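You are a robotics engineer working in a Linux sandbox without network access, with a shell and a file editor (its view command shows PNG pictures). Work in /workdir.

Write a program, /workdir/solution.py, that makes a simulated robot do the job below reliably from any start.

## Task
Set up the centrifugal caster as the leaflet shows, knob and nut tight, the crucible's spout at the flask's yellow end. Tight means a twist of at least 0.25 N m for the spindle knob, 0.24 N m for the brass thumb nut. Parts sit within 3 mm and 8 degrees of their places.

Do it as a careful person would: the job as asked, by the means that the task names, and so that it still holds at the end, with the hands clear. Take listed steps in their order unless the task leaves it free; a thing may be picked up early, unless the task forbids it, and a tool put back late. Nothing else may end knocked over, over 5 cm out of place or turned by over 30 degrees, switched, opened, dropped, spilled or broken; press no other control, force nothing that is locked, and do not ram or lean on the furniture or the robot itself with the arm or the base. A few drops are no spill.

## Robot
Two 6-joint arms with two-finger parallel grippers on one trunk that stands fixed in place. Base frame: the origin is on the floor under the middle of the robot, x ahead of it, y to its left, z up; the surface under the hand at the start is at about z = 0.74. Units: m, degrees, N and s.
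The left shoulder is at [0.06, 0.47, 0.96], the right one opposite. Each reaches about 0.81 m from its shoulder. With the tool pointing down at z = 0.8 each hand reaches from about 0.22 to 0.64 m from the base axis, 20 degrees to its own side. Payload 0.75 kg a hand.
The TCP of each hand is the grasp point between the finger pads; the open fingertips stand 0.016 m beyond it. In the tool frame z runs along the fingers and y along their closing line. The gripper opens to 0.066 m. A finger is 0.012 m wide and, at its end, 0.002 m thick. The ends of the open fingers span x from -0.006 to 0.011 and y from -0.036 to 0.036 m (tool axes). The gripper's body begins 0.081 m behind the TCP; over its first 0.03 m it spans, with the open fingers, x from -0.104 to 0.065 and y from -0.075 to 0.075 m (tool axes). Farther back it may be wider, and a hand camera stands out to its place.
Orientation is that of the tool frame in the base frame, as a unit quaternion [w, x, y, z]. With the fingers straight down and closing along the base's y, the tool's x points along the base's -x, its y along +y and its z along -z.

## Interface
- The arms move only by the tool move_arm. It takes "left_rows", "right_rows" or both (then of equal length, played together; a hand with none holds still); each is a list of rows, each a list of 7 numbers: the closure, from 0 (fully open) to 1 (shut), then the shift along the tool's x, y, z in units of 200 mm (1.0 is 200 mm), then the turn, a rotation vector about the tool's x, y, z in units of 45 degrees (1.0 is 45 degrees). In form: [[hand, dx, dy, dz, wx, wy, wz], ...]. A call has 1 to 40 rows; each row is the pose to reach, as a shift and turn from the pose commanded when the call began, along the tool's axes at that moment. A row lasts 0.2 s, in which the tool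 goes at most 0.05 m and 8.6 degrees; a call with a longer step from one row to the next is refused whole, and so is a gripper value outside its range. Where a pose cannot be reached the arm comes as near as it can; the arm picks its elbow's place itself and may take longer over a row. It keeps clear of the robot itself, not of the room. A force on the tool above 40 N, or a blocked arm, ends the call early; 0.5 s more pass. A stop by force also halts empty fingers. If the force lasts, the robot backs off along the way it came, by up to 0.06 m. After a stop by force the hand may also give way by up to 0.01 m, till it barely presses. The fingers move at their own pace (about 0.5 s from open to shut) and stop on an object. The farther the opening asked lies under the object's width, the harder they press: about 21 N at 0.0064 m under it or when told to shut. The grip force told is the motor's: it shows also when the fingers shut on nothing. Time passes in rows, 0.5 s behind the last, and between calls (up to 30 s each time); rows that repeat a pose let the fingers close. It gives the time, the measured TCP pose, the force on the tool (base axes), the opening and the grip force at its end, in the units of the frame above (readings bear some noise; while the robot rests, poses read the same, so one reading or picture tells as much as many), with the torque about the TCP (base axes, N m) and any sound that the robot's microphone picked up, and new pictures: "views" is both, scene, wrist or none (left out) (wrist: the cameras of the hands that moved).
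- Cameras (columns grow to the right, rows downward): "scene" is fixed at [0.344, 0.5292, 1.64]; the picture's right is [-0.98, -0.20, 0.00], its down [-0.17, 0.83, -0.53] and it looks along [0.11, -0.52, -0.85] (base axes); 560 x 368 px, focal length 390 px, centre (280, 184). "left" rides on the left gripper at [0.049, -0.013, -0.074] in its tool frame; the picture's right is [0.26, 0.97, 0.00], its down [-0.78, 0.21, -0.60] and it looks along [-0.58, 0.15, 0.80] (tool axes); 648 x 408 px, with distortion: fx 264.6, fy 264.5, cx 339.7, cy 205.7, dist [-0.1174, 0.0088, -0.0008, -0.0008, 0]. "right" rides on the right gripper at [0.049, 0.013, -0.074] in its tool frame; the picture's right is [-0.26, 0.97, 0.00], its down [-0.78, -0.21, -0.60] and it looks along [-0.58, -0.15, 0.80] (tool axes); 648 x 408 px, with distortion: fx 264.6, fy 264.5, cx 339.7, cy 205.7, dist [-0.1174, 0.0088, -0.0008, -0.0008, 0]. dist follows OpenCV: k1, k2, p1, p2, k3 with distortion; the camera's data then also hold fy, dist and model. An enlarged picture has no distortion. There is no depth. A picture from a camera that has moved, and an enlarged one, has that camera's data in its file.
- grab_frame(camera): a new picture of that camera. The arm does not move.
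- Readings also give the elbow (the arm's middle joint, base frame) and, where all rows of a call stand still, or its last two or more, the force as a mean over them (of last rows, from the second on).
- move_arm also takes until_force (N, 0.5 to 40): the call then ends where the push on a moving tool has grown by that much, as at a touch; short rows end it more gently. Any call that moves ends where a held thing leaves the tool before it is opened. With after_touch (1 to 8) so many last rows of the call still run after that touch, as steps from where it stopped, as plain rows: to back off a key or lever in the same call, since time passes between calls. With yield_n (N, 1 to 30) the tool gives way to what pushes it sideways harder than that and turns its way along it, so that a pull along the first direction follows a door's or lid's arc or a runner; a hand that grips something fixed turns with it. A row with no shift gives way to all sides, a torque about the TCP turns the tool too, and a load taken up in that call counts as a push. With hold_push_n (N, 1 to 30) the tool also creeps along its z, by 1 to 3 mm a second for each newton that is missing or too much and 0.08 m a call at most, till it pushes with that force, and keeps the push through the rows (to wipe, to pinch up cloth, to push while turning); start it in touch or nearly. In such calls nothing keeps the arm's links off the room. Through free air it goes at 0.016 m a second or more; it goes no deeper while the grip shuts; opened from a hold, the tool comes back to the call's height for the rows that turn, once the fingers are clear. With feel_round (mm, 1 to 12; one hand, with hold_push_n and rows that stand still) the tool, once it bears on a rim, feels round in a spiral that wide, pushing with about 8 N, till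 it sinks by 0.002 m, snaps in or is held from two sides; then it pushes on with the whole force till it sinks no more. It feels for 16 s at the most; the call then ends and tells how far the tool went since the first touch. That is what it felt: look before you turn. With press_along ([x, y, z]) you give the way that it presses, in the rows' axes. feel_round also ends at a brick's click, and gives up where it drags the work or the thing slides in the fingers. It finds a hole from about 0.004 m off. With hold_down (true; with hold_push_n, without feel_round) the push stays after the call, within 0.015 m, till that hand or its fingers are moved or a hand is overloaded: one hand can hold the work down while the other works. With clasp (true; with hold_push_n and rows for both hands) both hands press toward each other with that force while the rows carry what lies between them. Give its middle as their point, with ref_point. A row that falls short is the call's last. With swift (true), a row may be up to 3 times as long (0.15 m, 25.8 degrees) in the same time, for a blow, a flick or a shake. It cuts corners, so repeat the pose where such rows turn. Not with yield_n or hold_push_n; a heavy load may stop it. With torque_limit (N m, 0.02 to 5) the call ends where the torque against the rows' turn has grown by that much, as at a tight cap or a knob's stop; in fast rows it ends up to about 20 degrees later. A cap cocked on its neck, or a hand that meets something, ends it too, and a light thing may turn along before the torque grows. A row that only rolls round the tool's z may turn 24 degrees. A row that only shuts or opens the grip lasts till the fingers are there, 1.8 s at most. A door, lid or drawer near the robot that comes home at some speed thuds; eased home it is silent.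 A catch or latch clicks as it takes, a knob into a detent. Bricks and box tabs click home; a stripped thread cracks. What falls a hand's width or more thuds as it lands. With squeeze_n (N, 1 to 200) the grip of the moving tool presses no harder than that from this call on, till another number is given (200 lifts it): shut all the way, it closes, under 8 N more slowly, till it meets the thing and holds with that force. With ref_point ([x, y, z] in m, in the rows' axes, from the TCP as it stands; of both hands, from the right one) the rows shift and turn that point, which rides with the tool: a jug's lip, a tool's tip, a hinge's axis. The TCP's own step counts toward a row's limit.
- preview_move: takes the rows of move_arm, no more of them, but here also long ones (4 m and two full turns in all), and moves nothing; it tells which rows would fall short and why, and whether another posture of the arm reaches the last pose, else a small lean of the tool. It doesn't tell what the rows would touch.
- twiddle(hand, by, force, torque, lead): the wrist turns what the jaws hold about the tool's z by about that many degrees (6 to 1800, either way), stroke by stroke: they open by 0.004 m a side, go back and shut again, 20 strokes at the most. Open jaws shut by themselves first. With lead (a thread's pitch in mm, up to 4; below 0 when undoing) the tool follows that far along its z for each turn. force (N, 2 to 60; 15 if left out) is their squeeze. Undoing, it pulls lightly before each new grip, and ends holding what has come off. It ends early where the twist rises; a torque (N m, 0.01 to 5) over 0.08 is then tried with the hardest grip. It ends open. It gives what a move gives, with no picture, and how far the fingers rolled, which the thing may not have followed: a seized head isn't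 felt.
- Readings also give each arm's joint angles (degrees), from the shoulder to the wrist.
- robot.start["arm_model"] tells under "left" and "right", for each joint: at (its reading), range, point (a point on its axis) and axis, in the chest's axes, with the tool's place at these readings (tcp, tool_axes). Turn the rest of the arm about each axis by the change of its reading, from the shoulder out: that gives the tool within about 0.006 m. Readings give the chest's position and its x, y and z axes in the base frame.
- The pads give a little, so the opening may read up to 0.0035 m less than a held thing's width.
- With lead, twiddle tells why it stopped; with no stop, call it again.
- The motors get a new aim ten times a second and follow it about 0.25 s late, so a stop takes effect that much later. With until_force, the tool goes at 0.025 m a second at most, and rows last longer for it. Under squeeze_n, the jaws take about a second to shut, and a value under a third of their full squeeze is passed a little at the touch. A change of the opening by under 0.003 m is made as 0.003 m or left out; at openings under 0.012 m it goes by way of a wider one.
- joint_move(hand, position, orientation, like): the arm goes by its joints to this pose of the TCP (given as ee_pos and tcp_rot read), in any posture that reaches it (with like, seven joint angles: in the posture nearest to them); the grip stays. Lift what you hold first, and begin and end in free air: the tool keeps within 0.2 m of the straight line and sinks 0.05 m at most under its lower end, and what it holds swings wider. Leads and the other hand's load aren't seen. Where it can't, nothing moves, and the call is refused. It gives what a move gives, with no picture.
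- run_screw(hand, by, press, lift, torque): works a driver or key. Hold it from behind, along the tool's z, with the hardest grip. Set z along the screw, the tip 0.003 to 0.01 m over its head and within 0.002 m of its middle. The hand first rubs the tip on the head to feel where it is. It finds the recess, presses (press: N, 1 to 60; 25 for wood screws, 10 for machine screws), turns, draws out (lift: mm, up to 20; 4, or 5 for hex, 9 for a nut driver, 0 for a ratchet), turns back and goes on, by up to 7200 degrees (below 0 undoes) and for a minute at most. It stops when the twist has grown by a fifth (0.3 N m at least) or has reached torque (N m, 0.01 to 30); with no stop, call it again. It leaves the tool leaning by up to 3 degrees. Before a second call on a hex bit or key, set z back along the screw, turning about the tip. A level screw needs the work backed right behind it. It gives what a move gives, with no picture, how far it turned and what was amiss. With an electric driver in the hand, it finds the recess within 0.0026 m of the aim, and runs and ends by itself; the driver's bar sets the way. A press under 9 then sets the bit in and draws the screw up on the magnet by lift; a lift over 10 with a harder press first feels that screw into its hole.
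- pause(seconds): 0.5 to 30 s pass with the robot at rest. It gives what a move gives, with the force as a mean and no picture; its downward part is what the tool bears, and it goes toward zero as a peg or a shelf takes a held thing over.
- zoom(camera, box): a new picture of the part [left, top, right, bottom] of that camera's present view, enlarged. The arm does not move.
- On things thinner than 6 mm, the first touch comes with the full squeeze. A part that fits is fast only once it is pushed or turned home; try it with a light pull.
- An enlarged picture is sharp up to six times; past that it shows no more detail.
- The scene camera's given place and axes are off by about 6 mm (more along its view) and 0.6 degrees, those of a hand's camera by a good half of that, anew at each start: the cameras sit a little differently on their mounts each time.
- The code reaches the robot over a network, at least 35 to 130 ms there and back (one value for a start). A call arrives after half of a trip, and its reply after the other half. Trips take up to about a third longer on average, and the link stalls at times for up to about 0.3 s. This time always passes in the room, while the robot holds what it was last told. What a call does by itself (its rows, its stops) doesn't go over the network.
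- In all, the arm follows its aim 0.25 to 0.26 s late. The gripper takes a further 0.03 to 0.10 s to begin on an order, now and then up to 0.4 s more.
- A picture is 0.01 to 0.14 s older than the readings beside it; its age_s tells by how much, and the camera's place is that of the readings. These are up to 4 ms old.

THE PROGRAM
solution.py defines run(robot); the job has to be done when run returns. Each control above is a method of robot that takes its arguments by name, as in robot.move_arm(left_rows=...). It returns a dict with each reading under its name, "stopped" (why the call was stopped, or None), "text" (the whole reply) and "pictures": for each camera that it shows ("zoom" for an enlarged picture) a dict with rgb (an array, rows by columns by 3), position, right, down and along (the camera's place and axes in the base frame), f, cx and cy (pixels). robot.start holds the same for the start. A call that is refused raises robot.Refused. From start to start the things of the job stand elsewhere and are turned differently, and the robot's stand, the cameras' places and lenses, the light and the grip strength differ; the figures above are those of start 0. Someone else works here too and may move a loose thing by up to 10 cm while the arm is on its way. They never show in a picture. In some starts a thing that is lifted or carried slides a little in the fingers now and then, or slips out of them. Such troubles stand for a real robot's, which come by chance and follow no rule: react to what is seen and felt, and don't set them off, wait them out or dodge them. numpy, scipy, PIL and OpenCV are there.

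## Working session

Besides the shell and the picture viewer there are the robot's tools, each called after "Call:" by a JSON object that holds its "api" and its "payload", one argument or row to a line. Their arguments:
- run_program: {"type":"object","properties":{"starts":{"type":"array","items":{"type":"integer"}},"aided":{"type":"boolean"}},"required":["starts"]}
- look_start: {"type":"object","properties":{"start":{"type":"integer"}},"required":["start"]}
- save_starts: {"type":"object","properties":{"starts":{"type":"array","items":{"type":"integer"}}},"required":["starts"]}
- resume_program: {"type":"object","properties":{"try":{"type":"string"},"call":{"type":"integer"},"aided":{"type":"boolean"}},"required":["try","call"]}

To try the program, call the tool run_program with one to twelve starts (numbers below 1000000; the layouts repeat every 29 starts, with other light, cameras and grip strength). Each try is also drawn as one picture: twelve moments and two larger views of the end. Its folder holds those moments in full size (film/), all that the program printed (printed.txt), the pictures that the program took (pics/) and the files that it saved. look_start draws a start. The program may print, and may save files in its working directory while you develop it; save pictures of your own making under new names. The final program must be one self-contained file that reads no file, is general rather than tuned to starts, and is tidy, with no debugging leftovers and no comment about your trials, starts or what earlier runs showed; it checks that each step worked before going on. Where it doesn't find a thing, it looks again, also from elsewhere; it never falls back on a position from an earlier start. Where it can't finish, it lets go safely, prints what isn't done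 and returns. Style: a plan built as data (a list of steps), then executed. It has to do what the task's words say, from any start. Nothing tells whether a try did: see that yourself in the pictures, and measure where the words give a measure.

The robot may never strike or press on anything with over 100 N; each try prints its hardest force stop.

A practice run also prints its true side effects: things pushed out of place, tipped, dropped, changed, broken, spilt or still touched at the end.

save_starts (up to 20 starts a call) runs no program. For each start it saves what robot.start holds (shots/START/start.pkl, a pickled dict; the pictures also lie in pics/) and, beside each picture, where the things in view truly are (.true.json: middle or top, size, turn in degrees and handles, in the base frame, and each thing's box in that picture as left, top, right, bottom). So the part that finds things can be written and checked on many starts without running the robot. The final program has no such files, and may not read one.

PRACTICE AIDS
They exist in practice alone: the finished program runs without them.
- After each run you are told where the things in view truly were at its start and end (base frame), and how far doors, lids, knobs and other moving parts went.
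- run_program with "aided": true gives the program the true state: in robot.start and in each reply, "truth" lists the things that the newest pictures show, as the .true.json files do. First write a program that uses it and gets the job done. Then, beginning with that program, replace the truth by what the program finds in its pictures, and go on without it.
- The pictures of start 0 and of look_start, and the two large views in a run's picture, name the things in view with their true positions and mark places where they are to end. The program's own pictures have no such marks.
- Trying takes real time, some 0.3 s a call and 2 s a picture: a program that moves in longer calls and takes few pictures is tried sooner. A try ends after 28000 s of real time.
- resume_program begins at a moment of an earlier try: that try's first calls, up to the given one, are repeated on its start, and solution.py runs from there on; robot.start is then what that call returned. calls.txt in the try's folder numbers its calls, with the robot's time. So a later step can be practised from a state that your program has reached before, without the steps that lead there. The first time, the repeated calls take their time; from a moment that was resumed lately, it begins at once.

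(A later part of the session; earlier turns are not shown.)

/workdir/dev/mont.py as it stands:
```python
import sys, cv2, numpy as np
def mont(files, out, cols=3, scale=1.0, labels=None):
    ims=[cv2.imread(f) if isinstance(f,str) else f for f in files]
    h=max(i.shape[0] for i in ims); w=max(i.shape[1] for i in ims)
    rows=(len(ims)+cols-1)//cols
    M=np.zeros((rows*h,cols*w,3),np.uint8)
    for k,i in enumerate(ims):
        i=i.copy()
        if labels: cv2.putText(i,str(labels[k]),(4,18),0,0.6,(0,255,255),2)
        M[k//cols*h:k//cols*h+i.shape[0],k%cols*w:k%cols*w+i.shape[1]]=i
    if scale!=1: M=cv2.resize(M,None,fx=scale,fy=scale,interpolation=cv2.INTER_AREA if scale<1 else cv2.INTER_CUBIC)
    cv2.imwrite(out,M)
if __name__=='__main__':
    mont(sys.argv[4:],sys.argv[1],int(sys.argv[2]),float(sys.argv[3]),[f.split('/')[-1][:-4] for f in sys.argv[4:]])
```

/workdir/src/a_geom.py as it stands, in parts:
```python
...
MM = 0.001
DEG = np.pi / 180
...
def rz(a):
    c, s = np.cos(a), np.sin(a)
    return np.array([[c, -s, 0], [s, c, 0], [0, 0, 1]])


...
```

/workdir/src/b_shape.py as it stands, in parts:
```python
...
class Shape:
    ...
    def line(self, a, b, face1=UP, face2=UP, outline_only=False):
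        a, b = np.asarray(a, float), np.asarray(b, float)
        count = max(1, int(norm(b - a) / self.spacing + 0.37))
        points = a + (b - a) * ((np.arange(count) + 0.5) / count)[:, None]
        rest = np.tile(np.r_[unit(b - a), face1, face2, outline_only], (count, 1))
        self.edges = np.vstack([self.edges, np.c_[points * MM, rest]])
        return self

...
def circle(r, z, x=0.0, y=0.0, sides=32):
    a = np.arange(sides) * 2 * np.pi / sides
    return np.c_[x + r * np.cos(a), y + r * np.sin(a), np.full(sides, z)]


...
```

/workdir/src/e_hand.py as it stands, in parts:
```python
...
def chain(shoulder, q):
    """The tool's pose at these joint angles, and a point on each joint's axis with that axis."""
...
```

Call:
{"api": "run_program", "payload": {
  "starts": [1,4,6,10,11,13,14,16,19,21,24,28],
  "aided": true
}}

```text
start 1: the program ran to its end; ended at 105 s after 86 calls; force stops 0; side effects: none; picture: runs/012_start1/film.png
truly, at the start (base frame, m): caster arm middle [0.347, -0.23, 0.773], turned -88.0 degrees; spindle collar middle [0.478, 0.042, 0.745], turned -64.0 degrees; large counterweight middle [0.596, 0.197, 0.746], turned -74.0 degrees; large counterweight middle [0.563, 0.047, 0.746], turned 76.0 degrees; small counterweight middle [0.373, 0.05, 0.746], turned -116.0 degrees; crucible carriage middle [0.463, -0.256, 0.748], turned 98.0 degrees; crucible middle [0.493, -0.365, 0.758], turned -105.0 degrees; flask cradle middle [0.645, -0.111, 0.752], turned -30.0 degrees; plaster flask middle [0.612, -0.334, 0.771], turned -83.0 degrees; spindle knob middle [0.356, 0.171, 0.75], turned 116.0 degrees; brass thumb nut middle [0.276, 0.089, 0.747], turned -81.0 degrees; pink wax ring middle [0.45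, -0.565, 0.765], turned 0.0 degrees; green wax ring middle [0.5, -0.565, 0.764], turned 0.0 degrees; pink wax ring middle [0.4, -0.565, 0.765], turned 0.0 degrees; green wax ring middle [0.55, -0.565, 0.764], turned 0.0 degrees; pink wax ring middle [0.35, -0.565, 0.765], turned 0.0 degrees
truly, at the end (base frame, m): caster arm middle [0.347, -0.23, 0.773], turned -88.0 degrees; spindle collar middle [0.478, 0.042, 0.745], turned -64.0 degrees; large counterweight middle [0.596, 0.197, 0.746], turned -74.0 degrees; large counterweight middle [0.563, 0.047, 0.746], turned 76.0 degrees; small counterweight middle [0.373, 0.05, 0.746], turned -116.0 degrees; crucible carriage middle [0.463, -0.256, 0.748], turned 98.0 degrees; crucible middle [0.493, -0.365, 0.758], turned -105.0 degrees; flask cradle middle [0.645, -0.111, 0.752], turned -30.0 degrees; plaster flask middle [0.612, -0.334, 0.771], turned -83.0 degrees; spindle knob middle [0.356, 0.171, 0.75], turned 116.0 degrees; brass thumb nut middle [0.276, 0.089, 0.747], turned -81.0 degrees; pink wax ring middle [0.35, -0.565, 0.765], turned 0.0 degrees; pink wax ring middle [0.4, -0.565, 0.765], turned 0.0 degrees; green wax ring middle [0.35, -0.615, 0.764], turned 0.0 degrees; pink wax ring middle [0.45, -0.565, 0.765], turned 0.0 degrees; blue wax ring middle [0.4, -0.615, 0.764], turned 0.0 degrees

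start 4: the program ran to its end; ended at 107 s after 84 calls; force stops 0; side effects: none; picture: runs/012_start4/film.png
truly, at the start (base frame, m): caster arm middle [0.244, -0.024, 0.773], turned -98.0 degrees; spindle collar middle [0.446, 0.256, 0.745], turned -66.0 degrees; large counterweight middle [0.471, 0.171, 0.746], turned -82.0 degrees; large counterweight middle [0.347, 0.107, 0.746], turned 145.0 degrees; small counterweight middle [0.37, 0.271, 0.746], turned -114.0 degrees; crucible carriage middle [0.414, -0.223, 0.748], turned 111.0 degrees; crucible middle [0.307, -0.272, 0.758], turned -110.0 degrees; flask cradle middle [0.292, -0.368, 0.752], turned -126.0 degrees; plaster flask middle [0.523, -0.23, 0.771], turned -119.0 degrees; spindle knob middle [0.487, 0.329, 0.75], turned 119.0 degrees; brass thumb nut middle [0.232, 0.291, 0.747], turned -29.0 degrees; flask rest middle [0.524, -0.229, 0.746], turned -119.0 degrees; leaflet middle [0.671, 0.051, 0.873], turned -94.0 degrees; pink wax ring middle [0.35, -0.465, 0.765], turned 0.0 degrees; pink wax ring middle [0.3, -0.465, 0.765], turned 0.0 degrees; pink wax ring middle [0.4, -0.465, 0.765], turned 0.0 degrees
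truly, at the end (base frame, m): caster arm middle [0.244, -0.024, 0.773], turned -98.0 degrees; spindle collar middle [0.446, 0.256, 0.745], turned -66.0 degrees; large counterweight middle [0.471, 0.171, 0.746], turned -82.0 degrees; large counterweight middle [0.347, 0.107, 0.746], turned 145.0 degrees; small counterweight middle [0.37, 0.271, 0.746], turned -114.0 degrees; crucible carriage middle [0.414, -0.223, 0.748], turned 111.0 degrees; crucible middle [0.307, -0.272, 0.758], turned -110.0 degrees; flask cradle middle [0.292, -0.368, 0.752], turned -126.0 degrees; plaster flask middle [0.523, -0.23, 0.771], turned -119.0 degrees; spindle knob middle [0.487, 0.329, 0.75], turned 119.0 degrees; pink wax ring middle [0.3, -0.465, 0.765], turned 0.0 degrees; pink wax ring middle [0.35, -0.465, 0.765], turned 0.0 degrees; green wax ring middle [0.3, -0.515, 0.764], turned 0.0 degrees; blue wax ring middle [0.35, -0.515, 0.764], turned 0.0 degrees; pink wax ring middle [0.4, -0.465, 0.765], turned 0.0 degrees; pink wax ring middle [0.3, -0.565, 0.765], turned 0.0 degrees

start 6: the program ran to its end; ended at 102 s after 83 calls; force stops 0; side effects: none; picture: runs/012_start6/film.png
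truly, at the start (base frame, m): caster arm middle [0.586, 0.163, 0.773], turned 105.0 degrees; spindle collar middle [0.383, 0.288, 0.745], turned -11.0 degrees; large counterweight middle [0.274, 0.334, 0.746], turned 65.0 degrees; large counterweight middle [0.532, 0.386, 0.746], turned 99.0 degrees; small counterweight middle [0.334, 0.108, 0.746], turned 14.0 degrees; crucible carriage middle [0.368, -0.093, 0.748], turned 131.0 degrees; crucible middle [0.35, -0.248, 0.758], turned 176.0 degrees; flask cradle middle [0.564, -0.137, 0.752], turned -9.0 degrees; plaster flask middle [0.457, -0.203, 0.771], turned -116.0 degrees; spindle knob middle [0.413, 0.375, 0.75], turned -168.0 degrees; brass thumb nut middle [0.444, 0.302, 0.747], turned 14.0 degrees; flask rest middle [0.457, -0.202, 0.746], turned -116.0 degrees; pink wax ring middle [0.35, -0.415, 0.765], turned 0.0 degrees; pink wax ring middle [0.3, -0.415, 0.765], turned 0.0 degrees; pink wax ring middle [0.4, -0.415, 0.765], turned 0.0 degrees; green wax ring middle [0.45, -0.415, 0.764], turned 0.0 degrees
truly, at the end (base frame, m): caster arm middle [0.586, 0.163, 0.773], turned 105.0 degrees; spindle collar middle [0.383, 0.288, 0.745], turned -11.0 degrees; large counterweight middle [0.274, 0.334, 0.746], turned 65.0 degrees; large counterweight middle [0.532, 0.386, 0.746], turned 99.0 degrees; small counterweight middle [0.334, 0.108, 0.746], turned 14.0 degrees; crucible carriage middle [0.368, -0.093, 0.748], turned 131.0 degrees; crucible middle [0.35, -0.248, 0.758], turned 176.0 degrees; flask cradle middle [0.564, -0.137, 0.752], turned -9.0 degrees; plaster flask middle [0.457, -0.203, 0.771], turned -116.0 degrees; spindle knob middle [0.413, 0.375, 0.75], turned -168.0 degrees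; brass thumb nut middle [0.444, 0.302, 0.747], turned 14.0 degrees; pink wax ring middle [0.3, -0.415, 0.765], turned 0.0 degrees; green wax ring middle [0.3, -0.465, 0.764], turned 0.0 degrees; pink wax ring middle [0.35, -0.415, 0.765], turned 0.0 degrees; blue wax ring middle [0.35, -0.465, 0.764], turned 0.0 degrees; pink wax ring middle [0.3, -0.515, 0.765], turned 0.0 degrees

start 10: the program ran to its end; ended at 103 s after 83 calls; force stops 0; side effects: none; picture: runs/012_start10/film.png
truly, at the start (base frame, m): caster arm middle [0.506, -0.059, 0.773], turned 172.0 degrees; spindle collar middle [0.41, 0.105, 0.745], turned 72.0 degrees; large counterweight middle [0.387, 0.207, 0.746], turned -103.0 degrees; large counterweight middle [0.627, 0.355, 0.746], turned 32.0 degrees; small counterweight middle [0.642, 0.212, 0.746], turned -53.0 degrees; crucible carriage middle [0.669, -0.221, 0.748], turned 143.0 degrees; crucible middle [0.447, -0.271, 0.758], turned 85.0 degrees; flask cradle middle [0.392, -0.181, 0.752], turned 30.0 degrees; plaster flask middle [0.565, -0.225, 0.771], turned -70.0 degrees; spindle knob middle [0.553, 0.2, 0.75], turned -77.0 degrees; brass thumb nut middle [0.392, 0.328, 0.747], turned 77.0 degrees
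truly, at the end (base frame, m): caster arm middle [0.506, -0.059, 0.773], turned 172.0 degrees; spindle collar middle [0.41, 0.105, 0.745], turned 72.0 degrees; large counterweight middle [0.387, 0.207, 0.746], turned -103.0 degrees; large counterweight middle [0.627, 0.355, 0.746], turned 32.0 degrees; small counterweight middle [0.642, 0.212, 0.746], turned -53.0 degrees; crucible carriage middle [0.669, -0.221, 0.748], turned 143.0 degrees; crucible middle [0.447, -0.271, 0.758], turned 85.0 degrees; flask cradle middle [0.392, -0.181, 0.752], turned 30.0 degrees; plaster flask middle [0.565, -0.225, 0.771], turned -70.0 degrees; spindle knob middle [0.553, 0.2, 0.75], turned -77.0 degrees; brass thumb nut middle [0.392, 0.328, 0.747], turned 77.0 degrees; pink wax ring middle [0.45, -0.415, 0.765], turned 0.0 degrees; green wax ring middle [0.45, -0.465, 0.764], turned 0.0 degrees; pink wax ring middle [0.45, -0.515, 0.765], turned 0.0 degrees; pink wax ring middle [0.5, -0.415, 0.765], turned 0.0 degrees; blue wax ring middle [0.5, -0.465, 0.764], turned 0.0 degrees

start 11: the program ran to its end; ended at 104 s after 85 calls; force stops 0; side effects: none; picture: runs/012_start11/film.png
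truly, at the start (base frame, m): caster arm middle [0.527, 0.126, 0.773], turned 179.0 degrees; spindle collar middle [0.347, 0.023, 0.745], turned 157.0 degrees; large counterweight middle [0.592, 0.217, 0.746], turned -108.0 degrees; large counterweight middle [0.578, 0.302, 0.746], turned -26.0 degrees; small counterweight middle [0.359, 0.235, 0.746], turned -93.0 degrees; crucible carriage middle [0.42, -0.065, 0.748], turned -12.0 degrees; crucible middle [0.359, -0.34, 0.758], turned 147.0 degrees; flask cradle middle [0.383, -0.197, 0.752], turned 162.0 degrees; plaster flask middle [0.47, -0.243, 0.771], turned -78.0 degrees; spindle knob middle [0.438, 0.32, 0.75], turned 84.0 degrees; brass thumb nut middle [0.46, 0.252, 0.747], turned 143.0 degrees; flask rest middle [0.47, -0.242, 0.746], turned -78.0 degrees; pink wax ring middle [0.4, -0.465, 0.765], turned 0.0 degrees; knurled nut middle [0.575, 0.665, 0.748], turned -90.0 degrees; pink wax ring middle [0.45, -0.465, 0.765], turned 0.0 degrees; pink wax ring middle [0.5, -0.465, 0.765], turned 0.0 degrees
truly, at the end (base frame, m): caster arm middle [0.527, 0.126, 0.773], turned 179.0 degrees; spindle collar middle [0.347, 0.023, 0.745], turned 157.0 degrees; large counterweight middle [0.592, 0.217, 0.746], turned -108.0 degrees; large counterweight middle [0.578, 0.302, 0.746], turned -26.0 degrees; crucible carriage middle [0.42, -0.065, 0.748], turned -12.0 degrees; crucible middle [0.359, -0.34, 0.758], turned 147.0 degrees; flask cradle middle [0.383, -0.197, 0.752], turned 162.0 degrees; plaster flask middle [0.47, -0.243, 0.771], turned -78.0 degrees; pink wax ring middle [0.4, -0.465, 0.765], turned 0.0 degrees; green wax ring middle [0.4, -0.515, 0.764], turned 0.0 degrees; pink wax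 ring middle [0.45, -0.465, 0.765], turned 0.0 degrees; pink wax ring middle [0.4, -0.565, 0.765], turned 0.0 degrees; blue wax ring middle [0.45, -0.515, 0.764], turned 0.0 degrees; green wax ring middle [0.45, -0.565, 0.764], turned 0.0 degrees; pink wax ring middle [0.5, -0.465, 0.765], turned 0.0 degrees; blue wax ring middle [0.5, -0.515, 0.764], turned 0.0 degrees

start 13: the program ran to its end; ended at 104 s after 83 calls; force stops 0; side effects: none; picture: runs/012_start13/film.png
truly, at the start (base frame, m): caster arm middle [0.328, 0.098, 0.773], turned 88.0 degrees; large counterweight middle [0.456, 0.256, 0.746], turned -30.0 degrees; large counterweight middle [0.544, 0.26, 0.746], turned 35.0 degrees; small counterweight middle [0.637, 0.252, 0.746], turned -66.0 degrees; crucible carriage middle [0.511, -0.089, 0.748], turned -103.0 degrees; crucible middle [0.311, -0.162, 0.758], turned 74.0 degrees; flask cradle middle [0.643, -0.137, 0.752], turned 145.0 degrees; plaster flask middle [0.47, -0.245, 0.771], turned -110.0 degrees; spindle knob middle [0.422, 0.359, 0.75], turned -73.0 degrees; brass thumb nut middle [0.35, 0.341, 0.747], turned -49.0 degrees; flask rest middle [0.47, -0.245, 0.746], turned -110.0 degrees; pink wax ring middle [0.35, -0.415, 0.765], turned 0.0 degrees; pink wax ring middle [0.4, -0.415, 0.765], turned 0.0 degrees; green wax ring middle [0.35, -0.465, 0.764], turned 0.0 degrees; blue wax ring middle [0.4, -0.465, 0.764], turned 0.0 degrees
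truly, at the end (base frame, m): caster arm middle [0.328, 0.098, 0.773], turned 88.0 degrees; spindle collar middle [0.613, 0.086, 0.745], turned 174.0 degrees; large counterweight middle [0.456, 0.256, 0.746], turned -30.0 degrees; large counterweight middle [0.544, 0.26, 0.746], turned 35.0 degrees; small counterweight middle [0.637, 0.252, 0.746], turned -66.0 degrees; crucible carriage middle [0.511, -0.089, 0.748], turned -103.0 degrees; crucible middle [0.311, -0.162, 0.758], turned 74.0 degrees; flask cradle middle [0.643, -0.137, 0.752], turned 145.0 degrees; plaster flask middle [0.47, -0.245, 0.771], turned -110.0 degrees; spindle knob middle [0.422, 0.359, 0.75], turned -73.0 degrees; brass thumb nut middle [0.35, 0.341, 0.747], turned -49.0 degrees; pink wax ring middle [0.35, -0.415, 0.765], turned 0.0 degrees; green wax ring middle [0.35, -0.465, 0.764], turned 0.0 degrees; pink wax ring middle [0.35, -0.515, 0.765], turned 0.0 degrees; pink wax ring middle [0.4, -0.415, 0.765], turned 0.0 degrees; blue wax ring middle [0.4, -0.465, 0.764], turned 0.0 degrees

start 14: the program ran to its end; ended at 103 s after 85 calls; force stops 0; side effects: none; picture: runs/012_start14/film.png
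truly, at the start (base frame, m): caster arm middle [0.319, -0.023, 0.773], turned -82.0 degrees; spindle collar middle [0.402, 0.056, 0.745], turned 51.0 degrees; large counterweight middle [0.621, 0.143, 0.746], turned -156.0 degrees; large counterweight middle [0.512, -0.196, 0.746], turned 143.0 degrees; small counterweight middle [0.408, -0.137, 0.746], turned -44.0 degrees; crucible carriage middle [0.689, -0.297, 0.748], turned 127.0 degrees; crucible middle [0.375, -0.356, 0.758], turned 179.0 degrees; flask cradle middle [0.616, -0.193, 0.752], turned 88.0 degrees; plaster flask middle [0.525, -0.331, 0.771], turned -90.0 degrees; spindle knob middle [0.461, 0.158, 0.75], turned -12.0 degrees; brass thumb nut middle [0.432, 0.253, 0.747], turned -112.0 degrees; flask rest middle [0.525, -0.33, 0.746], turned -90.0 degrees; pink wax ring middle [0.35, -0.515, 0.765], turned 0.0 degrees; pink wax ring middle [0.4, -0.515, 0.765], turned 0.0 degrees; pink wax ring middle [0.45, -0.515, 0.765], turned 0.0 degrees; green wax ring middle [0.35, -0.565, 0.764], turned 0.0 degrees
truly, at the end (base frame, m): caster arm middle [0.319, -0.023, 0.773], turned -82.0 degrees; spindle collar middle [0.402, 0.056, 0.745], turned 51.0 degrees; large counterweight middle [0.621, 0.143, 0.746], turned -156.0 degrees; large counterweight middle [0.512, -0.196, 0.746], turned 143.0 degrees; small counterweight middle [0.408, -0.137, 0.746], turned -44.0 degrees; crucible carriage middle [0.689, -0.297, 0.748], turned 127.0 degrees; crucible middle [0.375, -0.356, 0.758], turned 179.0 degrees; flask cradle middle [0.616, -0.193, 0.752], turned 88.0 degrees; plaster flask middle [0.525, -0.331, 0.771], turned -90.0 degrees; spindle knob middle [0.461, 0.158, 0.75], turned -12.0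 degrees; brass thumb nut middle [0.432, 0.253, 0.747], turned -112.0 degrees; pink wax ring middle [0.35, -0.515, 0.765], turned 0.0 degrees; pink wax ring middle [0.4, -0.515, 0.765], turned 0.0 degrees; green wax ring middle [0.35, -0.565, 0.764], turned 0.0 degrees; blue wax ring middle [0.4, -0.565, 0.764], turned 0.0 degrees; pink wax ring middle [0.45, -0.515, 0.765], turned 0.0 degrees

start 16: the program ran to its end; ended at 100 s after 84 calls; force stops 0; side effects: none; picture: runs/012_start16/film.png
truly, at the start (base frame, m): caster arm middle [0.29, -0.199, 0.773], turned 105.0 degrees; spindle collar middle [0.531, 0.119, 0.745], turned -87.0 degrees; large counterweight middle [0.316, 0.074, 0.746], turned -69.0 degrees; large counterweight middle [0.471, 0.045, 0.746], turned -53.0 degrees; small counterweight middle [0.587, -0.056, 0.746], turned 130.0 degrees; crucible carriage middle [0.255, -0.436, 0.748], turned -4.0 degrees; crucible middle [0.381, -0.468, 0.758], turned 6.0 degrees; flask cradle middle [0.475, -0.282, 0.752], turned -7.0 degrees; plaster flask middle [0.518, -0.384, 0.771], turned -93.0 degrees; spindle knob middle [0.328, 0.163, 0.75], turned -147.0 degrees; brass thumb nut middle [0.241, 0.168, 0.747], turned -4.0 degrees; flask rest middle [0.518, -0.383, 0.746], turned -93.0 degrees; pink wax ring middle [0.3, -0.565, 0.765], turned 0.0 degrees; pink wax ring middle [0.35, -0.565, 0.765], turned 0.0 degrees; pink wax ring middle [0.4, -0.565, 0.765], turned 0.0 degrees
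truly, at the end (base frame, m): caster arm middle [0.29, -0.199, 0.773], turned 105.0 degrees; spindle collar middle [0.531, 0.119, 0.745], turned -87.0 degrees; large counterweight middle [0.316, 0.074, 0.746], turned -69.0 degrees; large counterweight middle [0.471, 0.045, 0.746], turned -53.0 degrees; small counterweight middle [0.587, -0.056, 0.746], turned 130.0 degrees; crucible carriage middle [0.255, -0.436, 0.748], turned -4.0 degrees; crucible middle [0.381, -0.468, 0.758], turned 6.0 degrees; flask cradle middle [0.475, -0.282, 0.752], turned -7.0 degrees; plaster flask middle [0.518, -0.384, 0.771], turned -93.0 degrees; spindle knob middle [0.328, 0.163, 0.75], turned -147.0 degrees; brass thumb nut middle [0.241, 0.168, 0.747], turned -4.0 degrees; pink wax ring middle [0.3, -0.565, 0.765], turned 0.0 degrees; pink wax ring middle [0.35, -0.565, 0.765], turned 0.0 degrees; green wax ring middle [0.3, -0.615, 0.764], turned 0.0 degrees; pink wax ring middle [0.4, -0.565, 0.765], turned 0.0 degrees; blue wax ring middle [0.35, -0.615, 0.764], turned 0.0 degrees

start 19: the program ran to its end; ended at 101 s after 84 calls; force stops 0; side effects: none; picture: runs/012_start19/film.png
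truly, at the start (base frame, m): caster arm middle [0.408, 0.019, 0.773], turned -81.0 degrees; spindle collar middle [0.484, 0.253, 0.745], turned 133.0 degrees; large counterweight middle [0.384, 0.24, 0.746], turned -146.0 degrees; large counterweight middle [0.512, 0.169, 0.746], turned 156.0 degrees; small counterweight middle [0.647, 0.158, 0.746], turned 137.0 degrees; crucible carriage middle [0.508, -0.121, 0.748], turned -113.0 degrees; crucible middle [0.452, -0.308, 0.758], turned 177.0 degrees; flask cradle middle [0.652, -0.296, 0.752], turned 170.0 degrees; plaster flask middle [0.529, -0.223, 0.771], turned -78.0 degrees; spindle knob middle [0.613, 0.281, 0.75], turned -91.0 degrees; brass thumb nut middle [0.46, 0.32, 0.747], turned -85.0 degrees; flask rest middle [0.529, -0.222, 0.746], turned -78.0 degrees
truly, at the end (base frame, m): caster arm middle [0.408, 0.019, 0.773], turned -81.0 degrees; spindle collar middle [0.484, 0.253, 0.745], turned 133.0 degrees; large counterweight middle [0.384, 0.24, 0.746], turned -146.0 degrees; large counterweight middle [0.512, 0.169, 0.746], turned 156.0 degrees; small counterweight middle [0.647, 0.158, 0.746], turned 137.0 degrees; crucible carriage middle [0.508, -0.121, 0.748], turned -113.0 degrees; crucible middle [0.452, -0.308, 0.758], turned 177.0 degrees; flask cradle middle [0.652, -0.296, 0.752], turned 170.0 degrees; plaster flask middle [0.529, -0.223, 0.771], turned -78.0 degrees; spindle knob middle [0.613, 0.281, 0.75], turned -91.0 degrees; brass thumb nut middle [0.46, 0.32, 0.747], turned -85.0 degrees; pink wax ring middle [0.45, -0.465, 0.765], turned 0.0 degrees; green wax ring middle [0.45, -0.515, 0.764], turned 0.0 degrees; pink wax ring middle [0.45, -0.565, 0.765], turned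 0.0 degrees; pink wax ring middle [0.5, -0.465, 0.765], turned 0.0 degrees; blue wax ring middle [0.5, -0.515, 0.764], turned 0.0 degrees

start 21: the program ran to its end; ended at 99 s after 86 calls; force stops 0; side effects: none; picture: runs/012_start21/film.png
truly, at the start (base frame, m): caster arm middle [0.294, -0.084, 0.773], turned 90.0 degrees; spindle collar middle [0.378, 0.03, 0.745], turned 103.0 degrees; large counterweight middle [0.671, 0.211, 0.746], turned 16.0 degrees; large counterweight middle [0.592, 0.102, 0.746], turned 44.0 degrees; small counterweight middle [0.501, 0.049, 0.746], turned 36.0 degrees; crucible carriage middle [0.415, -0.263, 0.748], turned 158.0 degrees; crucible middle [0.38, -0.388, 0.758], turned -115.0 degrees; flask cradle middle [0.371, -0.058, 0.752], turned 131.0 degrees; plaster flask middle [0.555, -0.41, 0.771], turned -107.0 degrees; spindle knob middle [0.389, 0.176, 0.75], turned -125.0 degrees; brass thumb nut middle [0.31, 0.222, 0.747], turned -52.0 degrees; knurled nut middle [0.525, 0.565, 0.748], turned -90.0 degrees; upper die half middle [0.575, 0.65, 0.748], turned 0.0 degrees; knurled nut middle [0.615, 0.565, 0.748], turned -90.0 degrees; flask rest middle [0.555, -0.409, 0.746], turned -107.0 degrees; pink wax ring middle [0.35, -0.565, 0.765], turned 0.0 degrees
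truly, at the end (base frame, m): caster arm middle [0.294, -0.084, 0.773], turned 90.0 degrees; spindle collar middle [0.378, 0.03, 0.745], turned 103.0 degrees; large counterweight middle [0.671, 0.211, 0.746], turned 16.0 degrees; large counterweight middle [0.592, 0.102, 0.746], turned 44.0 degrees; small counterweight middle [0.501, 0.049, 0.746], turned 36.0 degrees; crucible carriage middle [0.415, -0.263, 0.748], turned 158.0 degrees; crucible middle [0.38, -0.388, 0.758], turned -115.0 degrees; flask cradle middle [0.371, -0.058, 0.752], turned 131.0 degrees; plaster flask middle [0.555, -0.41, 0.771], turned -107.0 degrees; spindle knob middle [0.389, 0.176, 0.75], turned -125.0 degrees; brass thumb nut middle [0.31, 0.222, 0.747], turned -52.0 degrees; pink wax ring middle [0.35, -0.565, 0.765], turned 0.0 degrees; pink wax ring middle [0.4, -0.565, 0.765], turned 0.0 degrees; green wax ring middle [0.35, -0.615, 0.764], turned 0.0 degrees; pink wax ring middle [0.45, -0.565, 0.765], turned 0.0 degrees; blue wax ring middle [0.4, -0.615, 0.764], turned 0.0 degrees

start 24: the program ran to its end; ended at 101 s after 85 calls; force stops 0; side effects: none; picture: runs/012_start24/film.png
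truly, at the start (base frame, m): caster arm middle [0.303, -0.15, 0.773], turned -90.0 degrees; spindle collar middle [0.288, 0.065, 0.745], turned 57.0 degrees; large counterweight middle [0.361, 0.12, 0.746], turned 50.0 degrees; large counterweight middle [0.379, 0.034, 0.746], turned -79.0 degrees; small counterweight middle [0.575, -0.149, 0.746], turned -26.0 degrees; crucible carriage middle [0.31, -0.394, 0.748], turned 85.0 degrees; crucible middle [0.392, -0.459, 0.758], turned -130.0 degrees; flask cradle middle [0.401, -0.241, 0.752], turned 0.0 degrees; plaster flask middle [0.459, -0.354, 0.771], turned -73.0 degrees; spindle knob middle [0.448, 0.192, 0.75], turned 111.0 degrees; brass thumb nut middle [0.26, 0.162, 0.747], turned -154.0 degrees; flask rest middle [0.458, -0.354, 0.746], turned -73.0 degrees; pink wax ring middle [0.35, -0.565, 0.765], turned 0.0 degrees; pink wax ring middle [0.4, -0.565, 0.765], turned 0.0 degrees; pink wax ring middle [0.3, -0.565, 0.765], turned 0.0 degrees; green wax ring middle [0.45, -0.565, 0.764], turned 0.0 degrees
truly, at the end (base frame, m): caster arm middle [0.303, -0.15, 0.773], turned -90.0 degrees; spindle collar middle [0.288, 0.065, 0.745], turned 57.0 degrees; large counterweight middle [0.361, 0.12, 0.746], turned 50.0 degrees; large counterweight middle [0.379, 0.034, 0.746], turned -79.0 degrees; small counterweight middle [0.575, -0.149, 0.746], turned -26.0 degrees; crucible carriage middle [0.31, -0.394, 0.748], turned 85.0 degrees; crucible middle [0.392, -0.459, 0.758], turned -130.0 degrees; flask cradle middle [0.401, -0.241, 0.752], turned 0.0 degrees; plaster flask middle [0.459, -0.354, 0.771], turned -73.0 degrees; spindle knob middle [0.448, 0.192, 0.75], turned 111.0 degrees; brass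 thumb nut middle [0.26, 0.162, 0.747], turned -154.0 degrees; pink wax ring middle [0.3, -0.565, 0.765], turned 0.0 degrees; pink wax ring middle [0.35, -0.565, 0.765], turned 0.0 degrees; green wax ring middle [0.3, -0.615, 0.764], turned 0.0 degrees; pink wax ring middle [0.4, -0.565, 0.765], turned 0.0 degrees; blue wax ring middle [0.35, -0.615, 0.764], turned 0.0 degrees

start 28: the program ran to its end; ended at 99 s after 84 calls; force stops 0; side effects: none; picture: runs/012_start28/film.png
truly, at the start (base frame, m): caster arm middle [0.35, 0.144, 0.773], turned -114.0 degrees; spindle collar middle [0.463, 0.365, 0.745], turned 126.0 degrees; large counterweight middle [0.636, 0.412, 0.746], turned -65.0 degrees; large counterweight middle [0.559, 0.299, 0.746], turned 62.0 degrees; small counterweight middle [0.626, 0.2, 0.746], turned -123.0 degrees; crucible carriage middle [0.562, -0.006, 0.748], turned -77.0 degrees; crucible middle [0.316, -0.095, 0.758], turned -1.0 degrees; flask cradle middle [0.602, -0.132, 0.752], turned 166.0 degrees; plaster flask middle [0.45, -0.147, 0.771], turned -75.0 degrees; spindle knob middle [0.343, 0.349, 0.75], turned -173.0 degrees; brass thumb nut middle [0.28, 0.4, 0.747], turned 31.0 degrees; flask rest middle [0.45, -0.147, 0.746], turned -75.0 degrees; pink wax ring middle [0.35, -0.315, 0.765], turned 0.0 degrees; pink wax ring middle [0.4, -0.315, 0.765], turned 0.0 degrees; pink wax ring middle [0.45, -0.315, 0.765], turned 0.0 degrees; green wax ring middle [0.35, -0.365, 0.764], turned 0.0 degrees
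truly, at the end (base frame, m): caster arm middle [0.35, 0.144, 0.773], turned -114.0 degrees; spindle collar middle [0.463, 0.365, 0.745], turned 126.0 degrees; large counterweight middle [0.636, 0.412, 0.746], turned -65.0 degrees; large counterweight middle [0.559, 0.299, 0.746], turned 62.0 degrees; small counterweight middle [0.626, 0.2, 0.746], turned -123.0 degrees; crucible carriage middle [0.562, -0.006, 0.748], turned -77.0 degrees; crucible middle [0.316, -0.095, 0.758], turned -1.0 degrees; flask cradle middle [0.602, -0.132, 0.752], turned 166.0 degrees; plaster flask middle [0.45, -0.147, 0.771], turned -75.0 degrees; spindle knob middle [0.343, 0.349, 0.75], turned -173.0 degrees; brass thumb nut middle [0.28, 0.4, 0.747], turned 31.0 degrees; pink wax ring middle [0.35, -0.415, 0.765], turned 0.0 degrees; green wax ring middle [0.35, -0.365, 0.764], turned 0.0 degrees; green wax ring middle [0.4, -0.415, 0.764], turned 0.0 degrees; pink wax ring middle [0.35, -0.315, 0.765], turned 0.0 degrees; blue wax ring middle [0.4, -0.365, 0.764], turned 0.0 degrees
```

```bash
cd /workdir; cat > dev/t12.py <<'E'
from lib import *
S=np.array([0.06,0.47,0.96])
A=[]
for d in sorted(glob.glob('/workdir/runs/012_*')):
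    TR=pickle.load(open(d+'/tr.pkl','rb'))
    for side in ('left','right'):
        t=[x for x in TR if x[1]==side]; print(d[-2:],side[0],'extra',(t[-2][7]/DEG).round(2).tolist())
        for i,x in enumerate(t):
            tag,_,start,want,pushed,way,q,extra,load=x
            e=(chain(S,q)[0][:3,3]-chain(S,want)[0][:3,3])@rz(q[0])/MM
            A.append((tag,(i-5)//3%2,e,(q-want)/DEG))
for tag in ('big','small0','small1','small2'):
  for k in (0,1):
    E=np.array([a[2] for a in A if a[0]==tag and a[1]==k]);Q=np.array([a[3] for a in A if a[0]==tag and a[1]==k])
    print(tag,k,E.mean(0).round(2),E.std(0).round(2),Q.mean(0).round(2),Q.std(0).round(2))
E
python3 dev/t12.py; head -20 runs/012_start4/log.txt; grep -h later runs/012*/log.txt | head -8
```

```text
t1 l extra [[-0.02, -0.15, 0.41, 0.22, 0.18, 0.11], [0.02, 0.19, 0.03, -0.35, -0.57, 0.03]]
t1 r extra [[0.01, -0.0, 0.43, 0.34, 0.4, 0.28], [-0.04, 0.19, -0.32, -0.37, -0.39, -0.29]]
10 l extra [[0.01, -0.61, 0.33, 0.29, 0.46, 0.21], [-0.02, 0.1, 0.18, -0.35, -0.64, -0.05]]
10 r extra [[0.12, -0.29, 0.07, 0.06, 0.31, 0.22], [0.02, 0.41, -0.07, -0.27, -0.56, 0.0]]
11 l extra [[-0.04, -0.29, -0.02, 0.05, 0.41, 0.37], [0.08, 0.31, 0.06, -0.18, -0.27, -0.31]]
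11 r extra [[0.04, -0.13, -0.01, 0.39, 0.39, 0.28], [-0.1, 0.41, -0.1, -0.3, -0.51, -0.28]]
13 l extra [[0.06, 0.27, 0.13, 0.21, 0.32, 0.17], [-0.05, 0.33, -0.37, -0.34, -0.34, -0.23]]
13 r extra [[0.08, -0.04, -0.23, 0.16, 0.93, 0.3], [-0.07, 0.21, -0.55, -0.39, 0.11, -0.16]]
14 l extra [[-0.03, -0.1, 0.27, 0.33, 0.43, -0.04], [0.07, 0.07, -0.17, -0.14, -0.31, 0.02]]
14 r extra [[0.06, -0.18, 0.24, 0.31, 0.51, 0.18], [-0.03, -0.04, 0.09, -0.33, -0.5, 0.04]]
16 l extra [[-0.07, -0.12, 0.19, 0.21, 0.18, 0.05], [-0.01, 0.09, 0.03, -0.08, -0.33, -0.08]]
16 r extra [[-0.09, -0.24, 0.26, 0.3, 0.14, 0.13], [-0.03, 0.19, 0.03, -0.3, -0.38, -0.41]]
19 l extra [[0.04, -0.39, 0.36, 0.35, 0.43, 0.36], [-0.06, -0.13, -0.05, -0.39, -0.32, -0.41]]
19 r extra [[-0.07, -0.21, -0.16, 0.37, 0.06, -0.05], [-0.07, 0.52, -0.08, -0.31, 0.0, -0.17]]
21 l extra [[0.05, -0.48, 0.21, 0.14, 0.56, 0.0], [0.03, 0.16, -0.16, -0.15, -0.2, -0.1]]
21 r extra [[-0.1, -0.09, 0.14, 0.31, 0.42, 0.11], [0.03, 0.29, -0.18, -0.31, -0.2, -0.31]]
24 l extra [[0.04, -0.1, -0.19, 0.3, 0.15, 0.14], [-0.0, 0.35, -0.11, -0.23, -0.19, -0.13]]
24 r extra [[0.15, -0.25, 0.24, 0.24, 0.77, 0.33], [0.09, 0.28, -0.42, -0.37, -0.54, -0.24]]
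28 l extra [[0.01, -0.05, -0.08, 0.2, 0.16, 0.17], [0.07, -0.09, -0.03, -0.11, -0.05, -0.11]]
28 r extra [[-0.08, 0.16, -0.59, 0.44, 0.5, -0.09], [-0.1, -0.05, 0.24, -0.29, 0.35, -0.2]]
t4 l extra [[0.0, 0.08, 0.14, 0.48, 0.7, 0.12], [0.03, 0.01, -0.5, -0.35, -0.55, -0.17]]
t4 r extra [[0.06, -0.07, 0.53, 0.14, 0.35, 0.23], [-0.03, -0.22, -0.43, -0.18, -0.51, -0.05]]
t6 l extra [[0.05, -0.08, -0.04, 0.24, 0.61, 0.16], [-0.03, 0.29, -0.28, -0.1, -0.47, -0.41]]
t6 r extra [[0.09, -0.29, 0.29, 0.29, 0.51, 0.42], [0.0, -0.06, 0.13, -0.47, -0.66, -0.32]]
big 0 [-0.33 -0.02  0.7 ] [1.13 1.07 1.67] [-0.01 -0.13 -0.03  0.01  0.06 -0.04] [0.22 0.31 0.3  0.13 0.28 0.27]
big 1 [-0.08  0.19  0.69] [1.1  1.36 2.49] [ 0.01 -0.05 -0.04  0.01  0.02  0.03] [0.14 0.4  0.77 0.12 0.49 0.22]
small0 0 [-0.08  0.11 -0.09] [0.85 0.91 2.49] [ 0.   -0.    0.02  0.03  0.   -0.03] [0.09 0.28 0.43 0.17 0.3  0.18]
small0 1 [-0.06 -0.11  0.31] [0.75 0.94 2.71] [-0.01 -0.03 -0.   -0.01  0.03  0.01] [0.09 0.29 0.39 0.15 0.3  0.19]
small1 0 [ 0.18 -0.09  0.02] [0.96 0.84 2.36] [-0.    0.04 -0.08 -0.01  0.02 -0.01] [0.07 0.22 0.41 0.15 0.27 0.16]
small1 1 [-0.09  0.06 -0.39] [0.85 0.69 2.11] [ 0.01  0.02  0.02 -0.03  0.    0.04] [0.06 0.19 0.38 0.14 0.26 0.16]
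small2 0 [ 0.14 -0.   -0.01] [0.8  0.62 2.15] [-0.01  0.02 -0.04  0.03 -0.01 -0.05] [0.06 0.26 0.4  0.15 0.29 0.17]
small2 1 [-0.04  0.14 -0.17] [0.75 0.61 2.08] [ 0.02 -0.    0.04 -0.03 -0.03  0.05] [0.06 0.2  0.36 0.15 0.28 0.16]
left 0 0 [-0.7931 -1.1351  1.9256] [-0.0941 -0.0872 -0.1743 -0.103   0.1471  0.1358]
left 0 1 [ 0.0628  0.1858 -2.0041] [-0.0846  0.1696  0.0265  0.3668 -0.0393 -0.2663]
left 0 2 [ 0.5241 -1.2489  0.0948] [-0.0925  0.1458 -0.2189  0.1602 -0.1807 -0.283 ]
left 1 0 [-0.4811  0.4346 -2.665 ] [ 0.0441  0.117   0.2171 -0.166  -0.065   0.2123]
left 1 1 [-0.1909  0.1775 -0.5301] [ 0.0463  0.0665 -0.0622 -0.1702  0.1377  0.2851]
left 1 2 [0.491  0.7083 0.6223] [ 0.0365 -0.1153  0.114   0.1458 -0.0632 -0.2042]
left 2 0 [ 0.0375  1.5699 -0.0745] [ 0.1414 -0.2255  0.4055 -0.1362 -0.0734  0.2501]
left 2 1 [-0.3574  1.9767 -0.2226] [ 0.1396 -0.1926  0.3121 -0.1193  0.2032  0.251 ]
left 2 2 [0.8387 0.8935 0.9192] [ 0.1461 -0.1759  0.1981 -0.1369 -0.1828  0.2334]
left 3 0 [-0.2194 -1.109   0.1171] [-0.0568  0.1948 -0.3871 -0.1038  0.1908  0.135 ]
left 3 1 [ 1.2267  0.5711 -0.5583] [ 0.1166  0.152  -0.1713 -0.0169 -0.0047  0.1332]
left 3 2 [-0.0219 -0.231  -0.2239] [-0.0396 -0.1385  0.3542  0.0863 -0.4031 -0.1672]
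left 4 0 [1.5612 0.4407 3.0689] [ 0.0349 -0.2153 -0.0637  0.332  -0.1428 -0.2738]
left 4 1 [-0.326  -0.3177  0.7897] [ 0.0297 -0.109   0.076  -0.2585 -0.0566  0.1973]
left 4 2 [ 0.9843 -0.9837  1.1441] [-0.0386  0.3401 -0.8305  0.1305  0.4095  0.0003]
left 5 0 [1.1891 0.1274 0.6969] [ 0.106   0.0936 -0.2643 -0.0969  0.0128  0.0553]
left 5 1 [ 1.1527 -0.582   3.0051] [-0.0338  0.0936 -0.6746  0.2395  0.2982 -0.2524]
left 5 2 [-0.0372  0.1274  0.5286] [-0.0481  0.0207 -0.1593  0.199   0.1992 -0.2702]
later [-0.1671 -0.1982  1.0076] [-0.0752  0.0166 -0.2322  0.1927  0.2372 -0.2773]
right 0 0 [ 0.1959  1.7159 -5.3417] [ 0.0335  0.471   0.1747  0.2511 -0.7317 -0.1311]
later [0.6632 0.2253 2.9301] [ 0.0542  0.0131 -0.5671  0.006   0.4911  0.1323]
later [0.2948 0.1189 1.4136] [ 0.0279 -0.2541  0.2946 -0.1406 -0.3564  0.1222]
later [ 0.7722 -0.8567  1.8521] [-0.0633  0.2341 -0.7593  0.2003  0.3862  0.0265]
later [-0.5652  0.3466 -0.5605] [ 0.0703  0.0666 -0.048  -0.0491  0.0917  0.3148]
later [ 0.9603 -0.3946  1.6469] [ 0.0096  0.1371 -0.5268  0.0832  0.2197  0.012 ]
later [-1.1378  0.1125 -3.7442] [ 0.1083 -0.0468  0.7717 -0.1175 -0.6041  0.2325]
later [0.0326 0.4843 1.6071] [ 0.051  -0.3169  0.3385 -0.0661 -0.1931  0.2301]
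later [-0.9242 -0.5808 -1.5288] [ 0.0482 -0.5112  1.3044 -0.111  -0.9811  0.2039]
```

```bash
cd /workdir; cat >> dev/lib.py <<'E'
def plot(series,title='',w=520,h=380,xl=None,yl=None,line=False):
    im=np.full((h,w,3),255,np.uint8); X=np.concatenate([np.ravel(s[0]) for s in series]);Y=np.concatenate([np.ravel(s[1]) for s in series])
    xl=xl or (X.min(),X.max()+1e-9); yl=yl or (Y.min(),Y.max()+1e-9)
    f=lambda x,y:(int(40+(x-xl[0])/(xl[1]-xl[0])*(w-50)),int(h-20-(y-yl[0])/(yl[1]-yl[0])*(h-40)))
    def ticks(a,b):
        s=10**np.floor(np.log10((b-a)/4)); s*=max(k for k in (1,2,5) if k*s<=(b-a)/4*1.001); return np.arange(np.ceil(a/s),np.floor(b/s)+1)*s
    for x in ticks(*xl): cv2.line(im,f(x,yl[0]),f(x,yl[1]),(220,220,220)); cv2.putText(im,'%g'%round(x,6),(f(x,0)[0]-10,h-5),0,0.4,(0,0,0))
    for y in ticks(*yl): cv2.line(im,f(xl[0],y),f(xl[1],y),(220,220,220)); cv2.putText(im,'%g'%round(y,6),(2,f(0,y)[1]+4),0,0.4,(0,0,0))
    cols=[(200,0,0),(0,0,220),(0,150,0),(0,150,220),(180,0,180),(150,150,0),(0,0,0),(120,120,120)]
    for k,(x,y) in enumerate(series):
        P=[f(a,b) for a,b in zip(x,y)]
        for p in P: cv2.circle(im,p,2,cols[k%8],-1)
        if line and P: cv2.polylines(im,[np.array(P)],False,cols[k%8])
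    cv2.putText(im,title,(45,14),0,0.5,(0,0,0)); return im
E
cat > dev/t13.py <<'E'
from lib import *
D=[]
for d in sorted(glob.glob('/workdir/runs/012_*')):
    D.append(np.array([x[2:7] for x in pickle.load(open(d+'/tr.pkl','rb')) if x[0]!='big'])/DEG)
mont([plot([(a[:,2,j]-a[:,0,j],a[:,4,j]-a[:,0,j]) for a in D],f'joint {j}: moved vs push',xl=(-4,2) if j==1 else (-2,2),yl=(-2,2)) for j in range(6)],'/workdir/dev/a.png',3)
E
python3 dev/t13.py
```

```text
(no output)
```

View /workdir/dev/a.png

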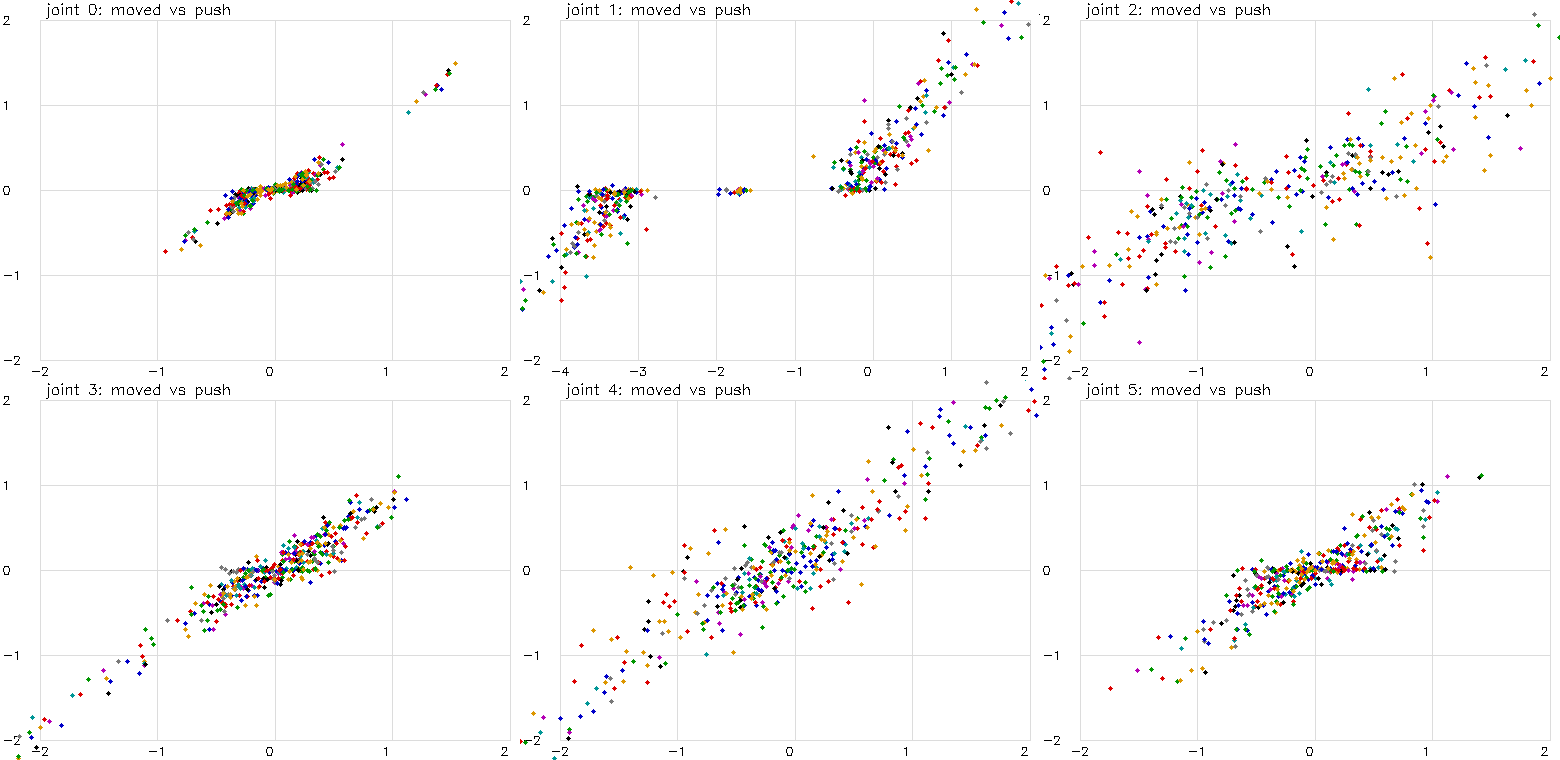

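```bash
cd /workdir; cat >> dev/lib.py <<'E'
def runlog(run):
    L=pickle.load(open(f'/workdir/runs/{run}/log.pkl','rb')); last=L[0][2]
    fs=sorted([f for f in glob.glob(f'/workdir/runs/{run}/pics/*.png') if not os.path.basename(f).startswith('000_')],key=lambda f:int(f.split('/')[-1].split('_')[0])); k=0
    for c in last['pictures']: last['pictures'][c]['rgb']=np.zeros((408,648,3),np.uint8)
    for n,a,r in L:
        if 'left_ee_pos' in r: last=r
        if n in ('zoom','grab_frame'): r['file']=fs[k]; r['last']=last; k+=1
    return L
E
python3 - <<'E'
import sys; sys.path.insert(0,'/workdir/dev')
from lib import *
fs=[]
for run,ks in (('012_start4',(0,1,2,3)),('012_start13',(0,2,5,6)),('012_start16',(5,6,7,8)),('012_start28',(0,3,4,5))):
    w=[r['file'] for n,a,r in runlog(run) if r.get('tag')=='wide']; fs+=[w[k] for k in ks]
mont(fs,'/workdir/dev/a.png',4,0.75)
E
```

```text
(no output)
```

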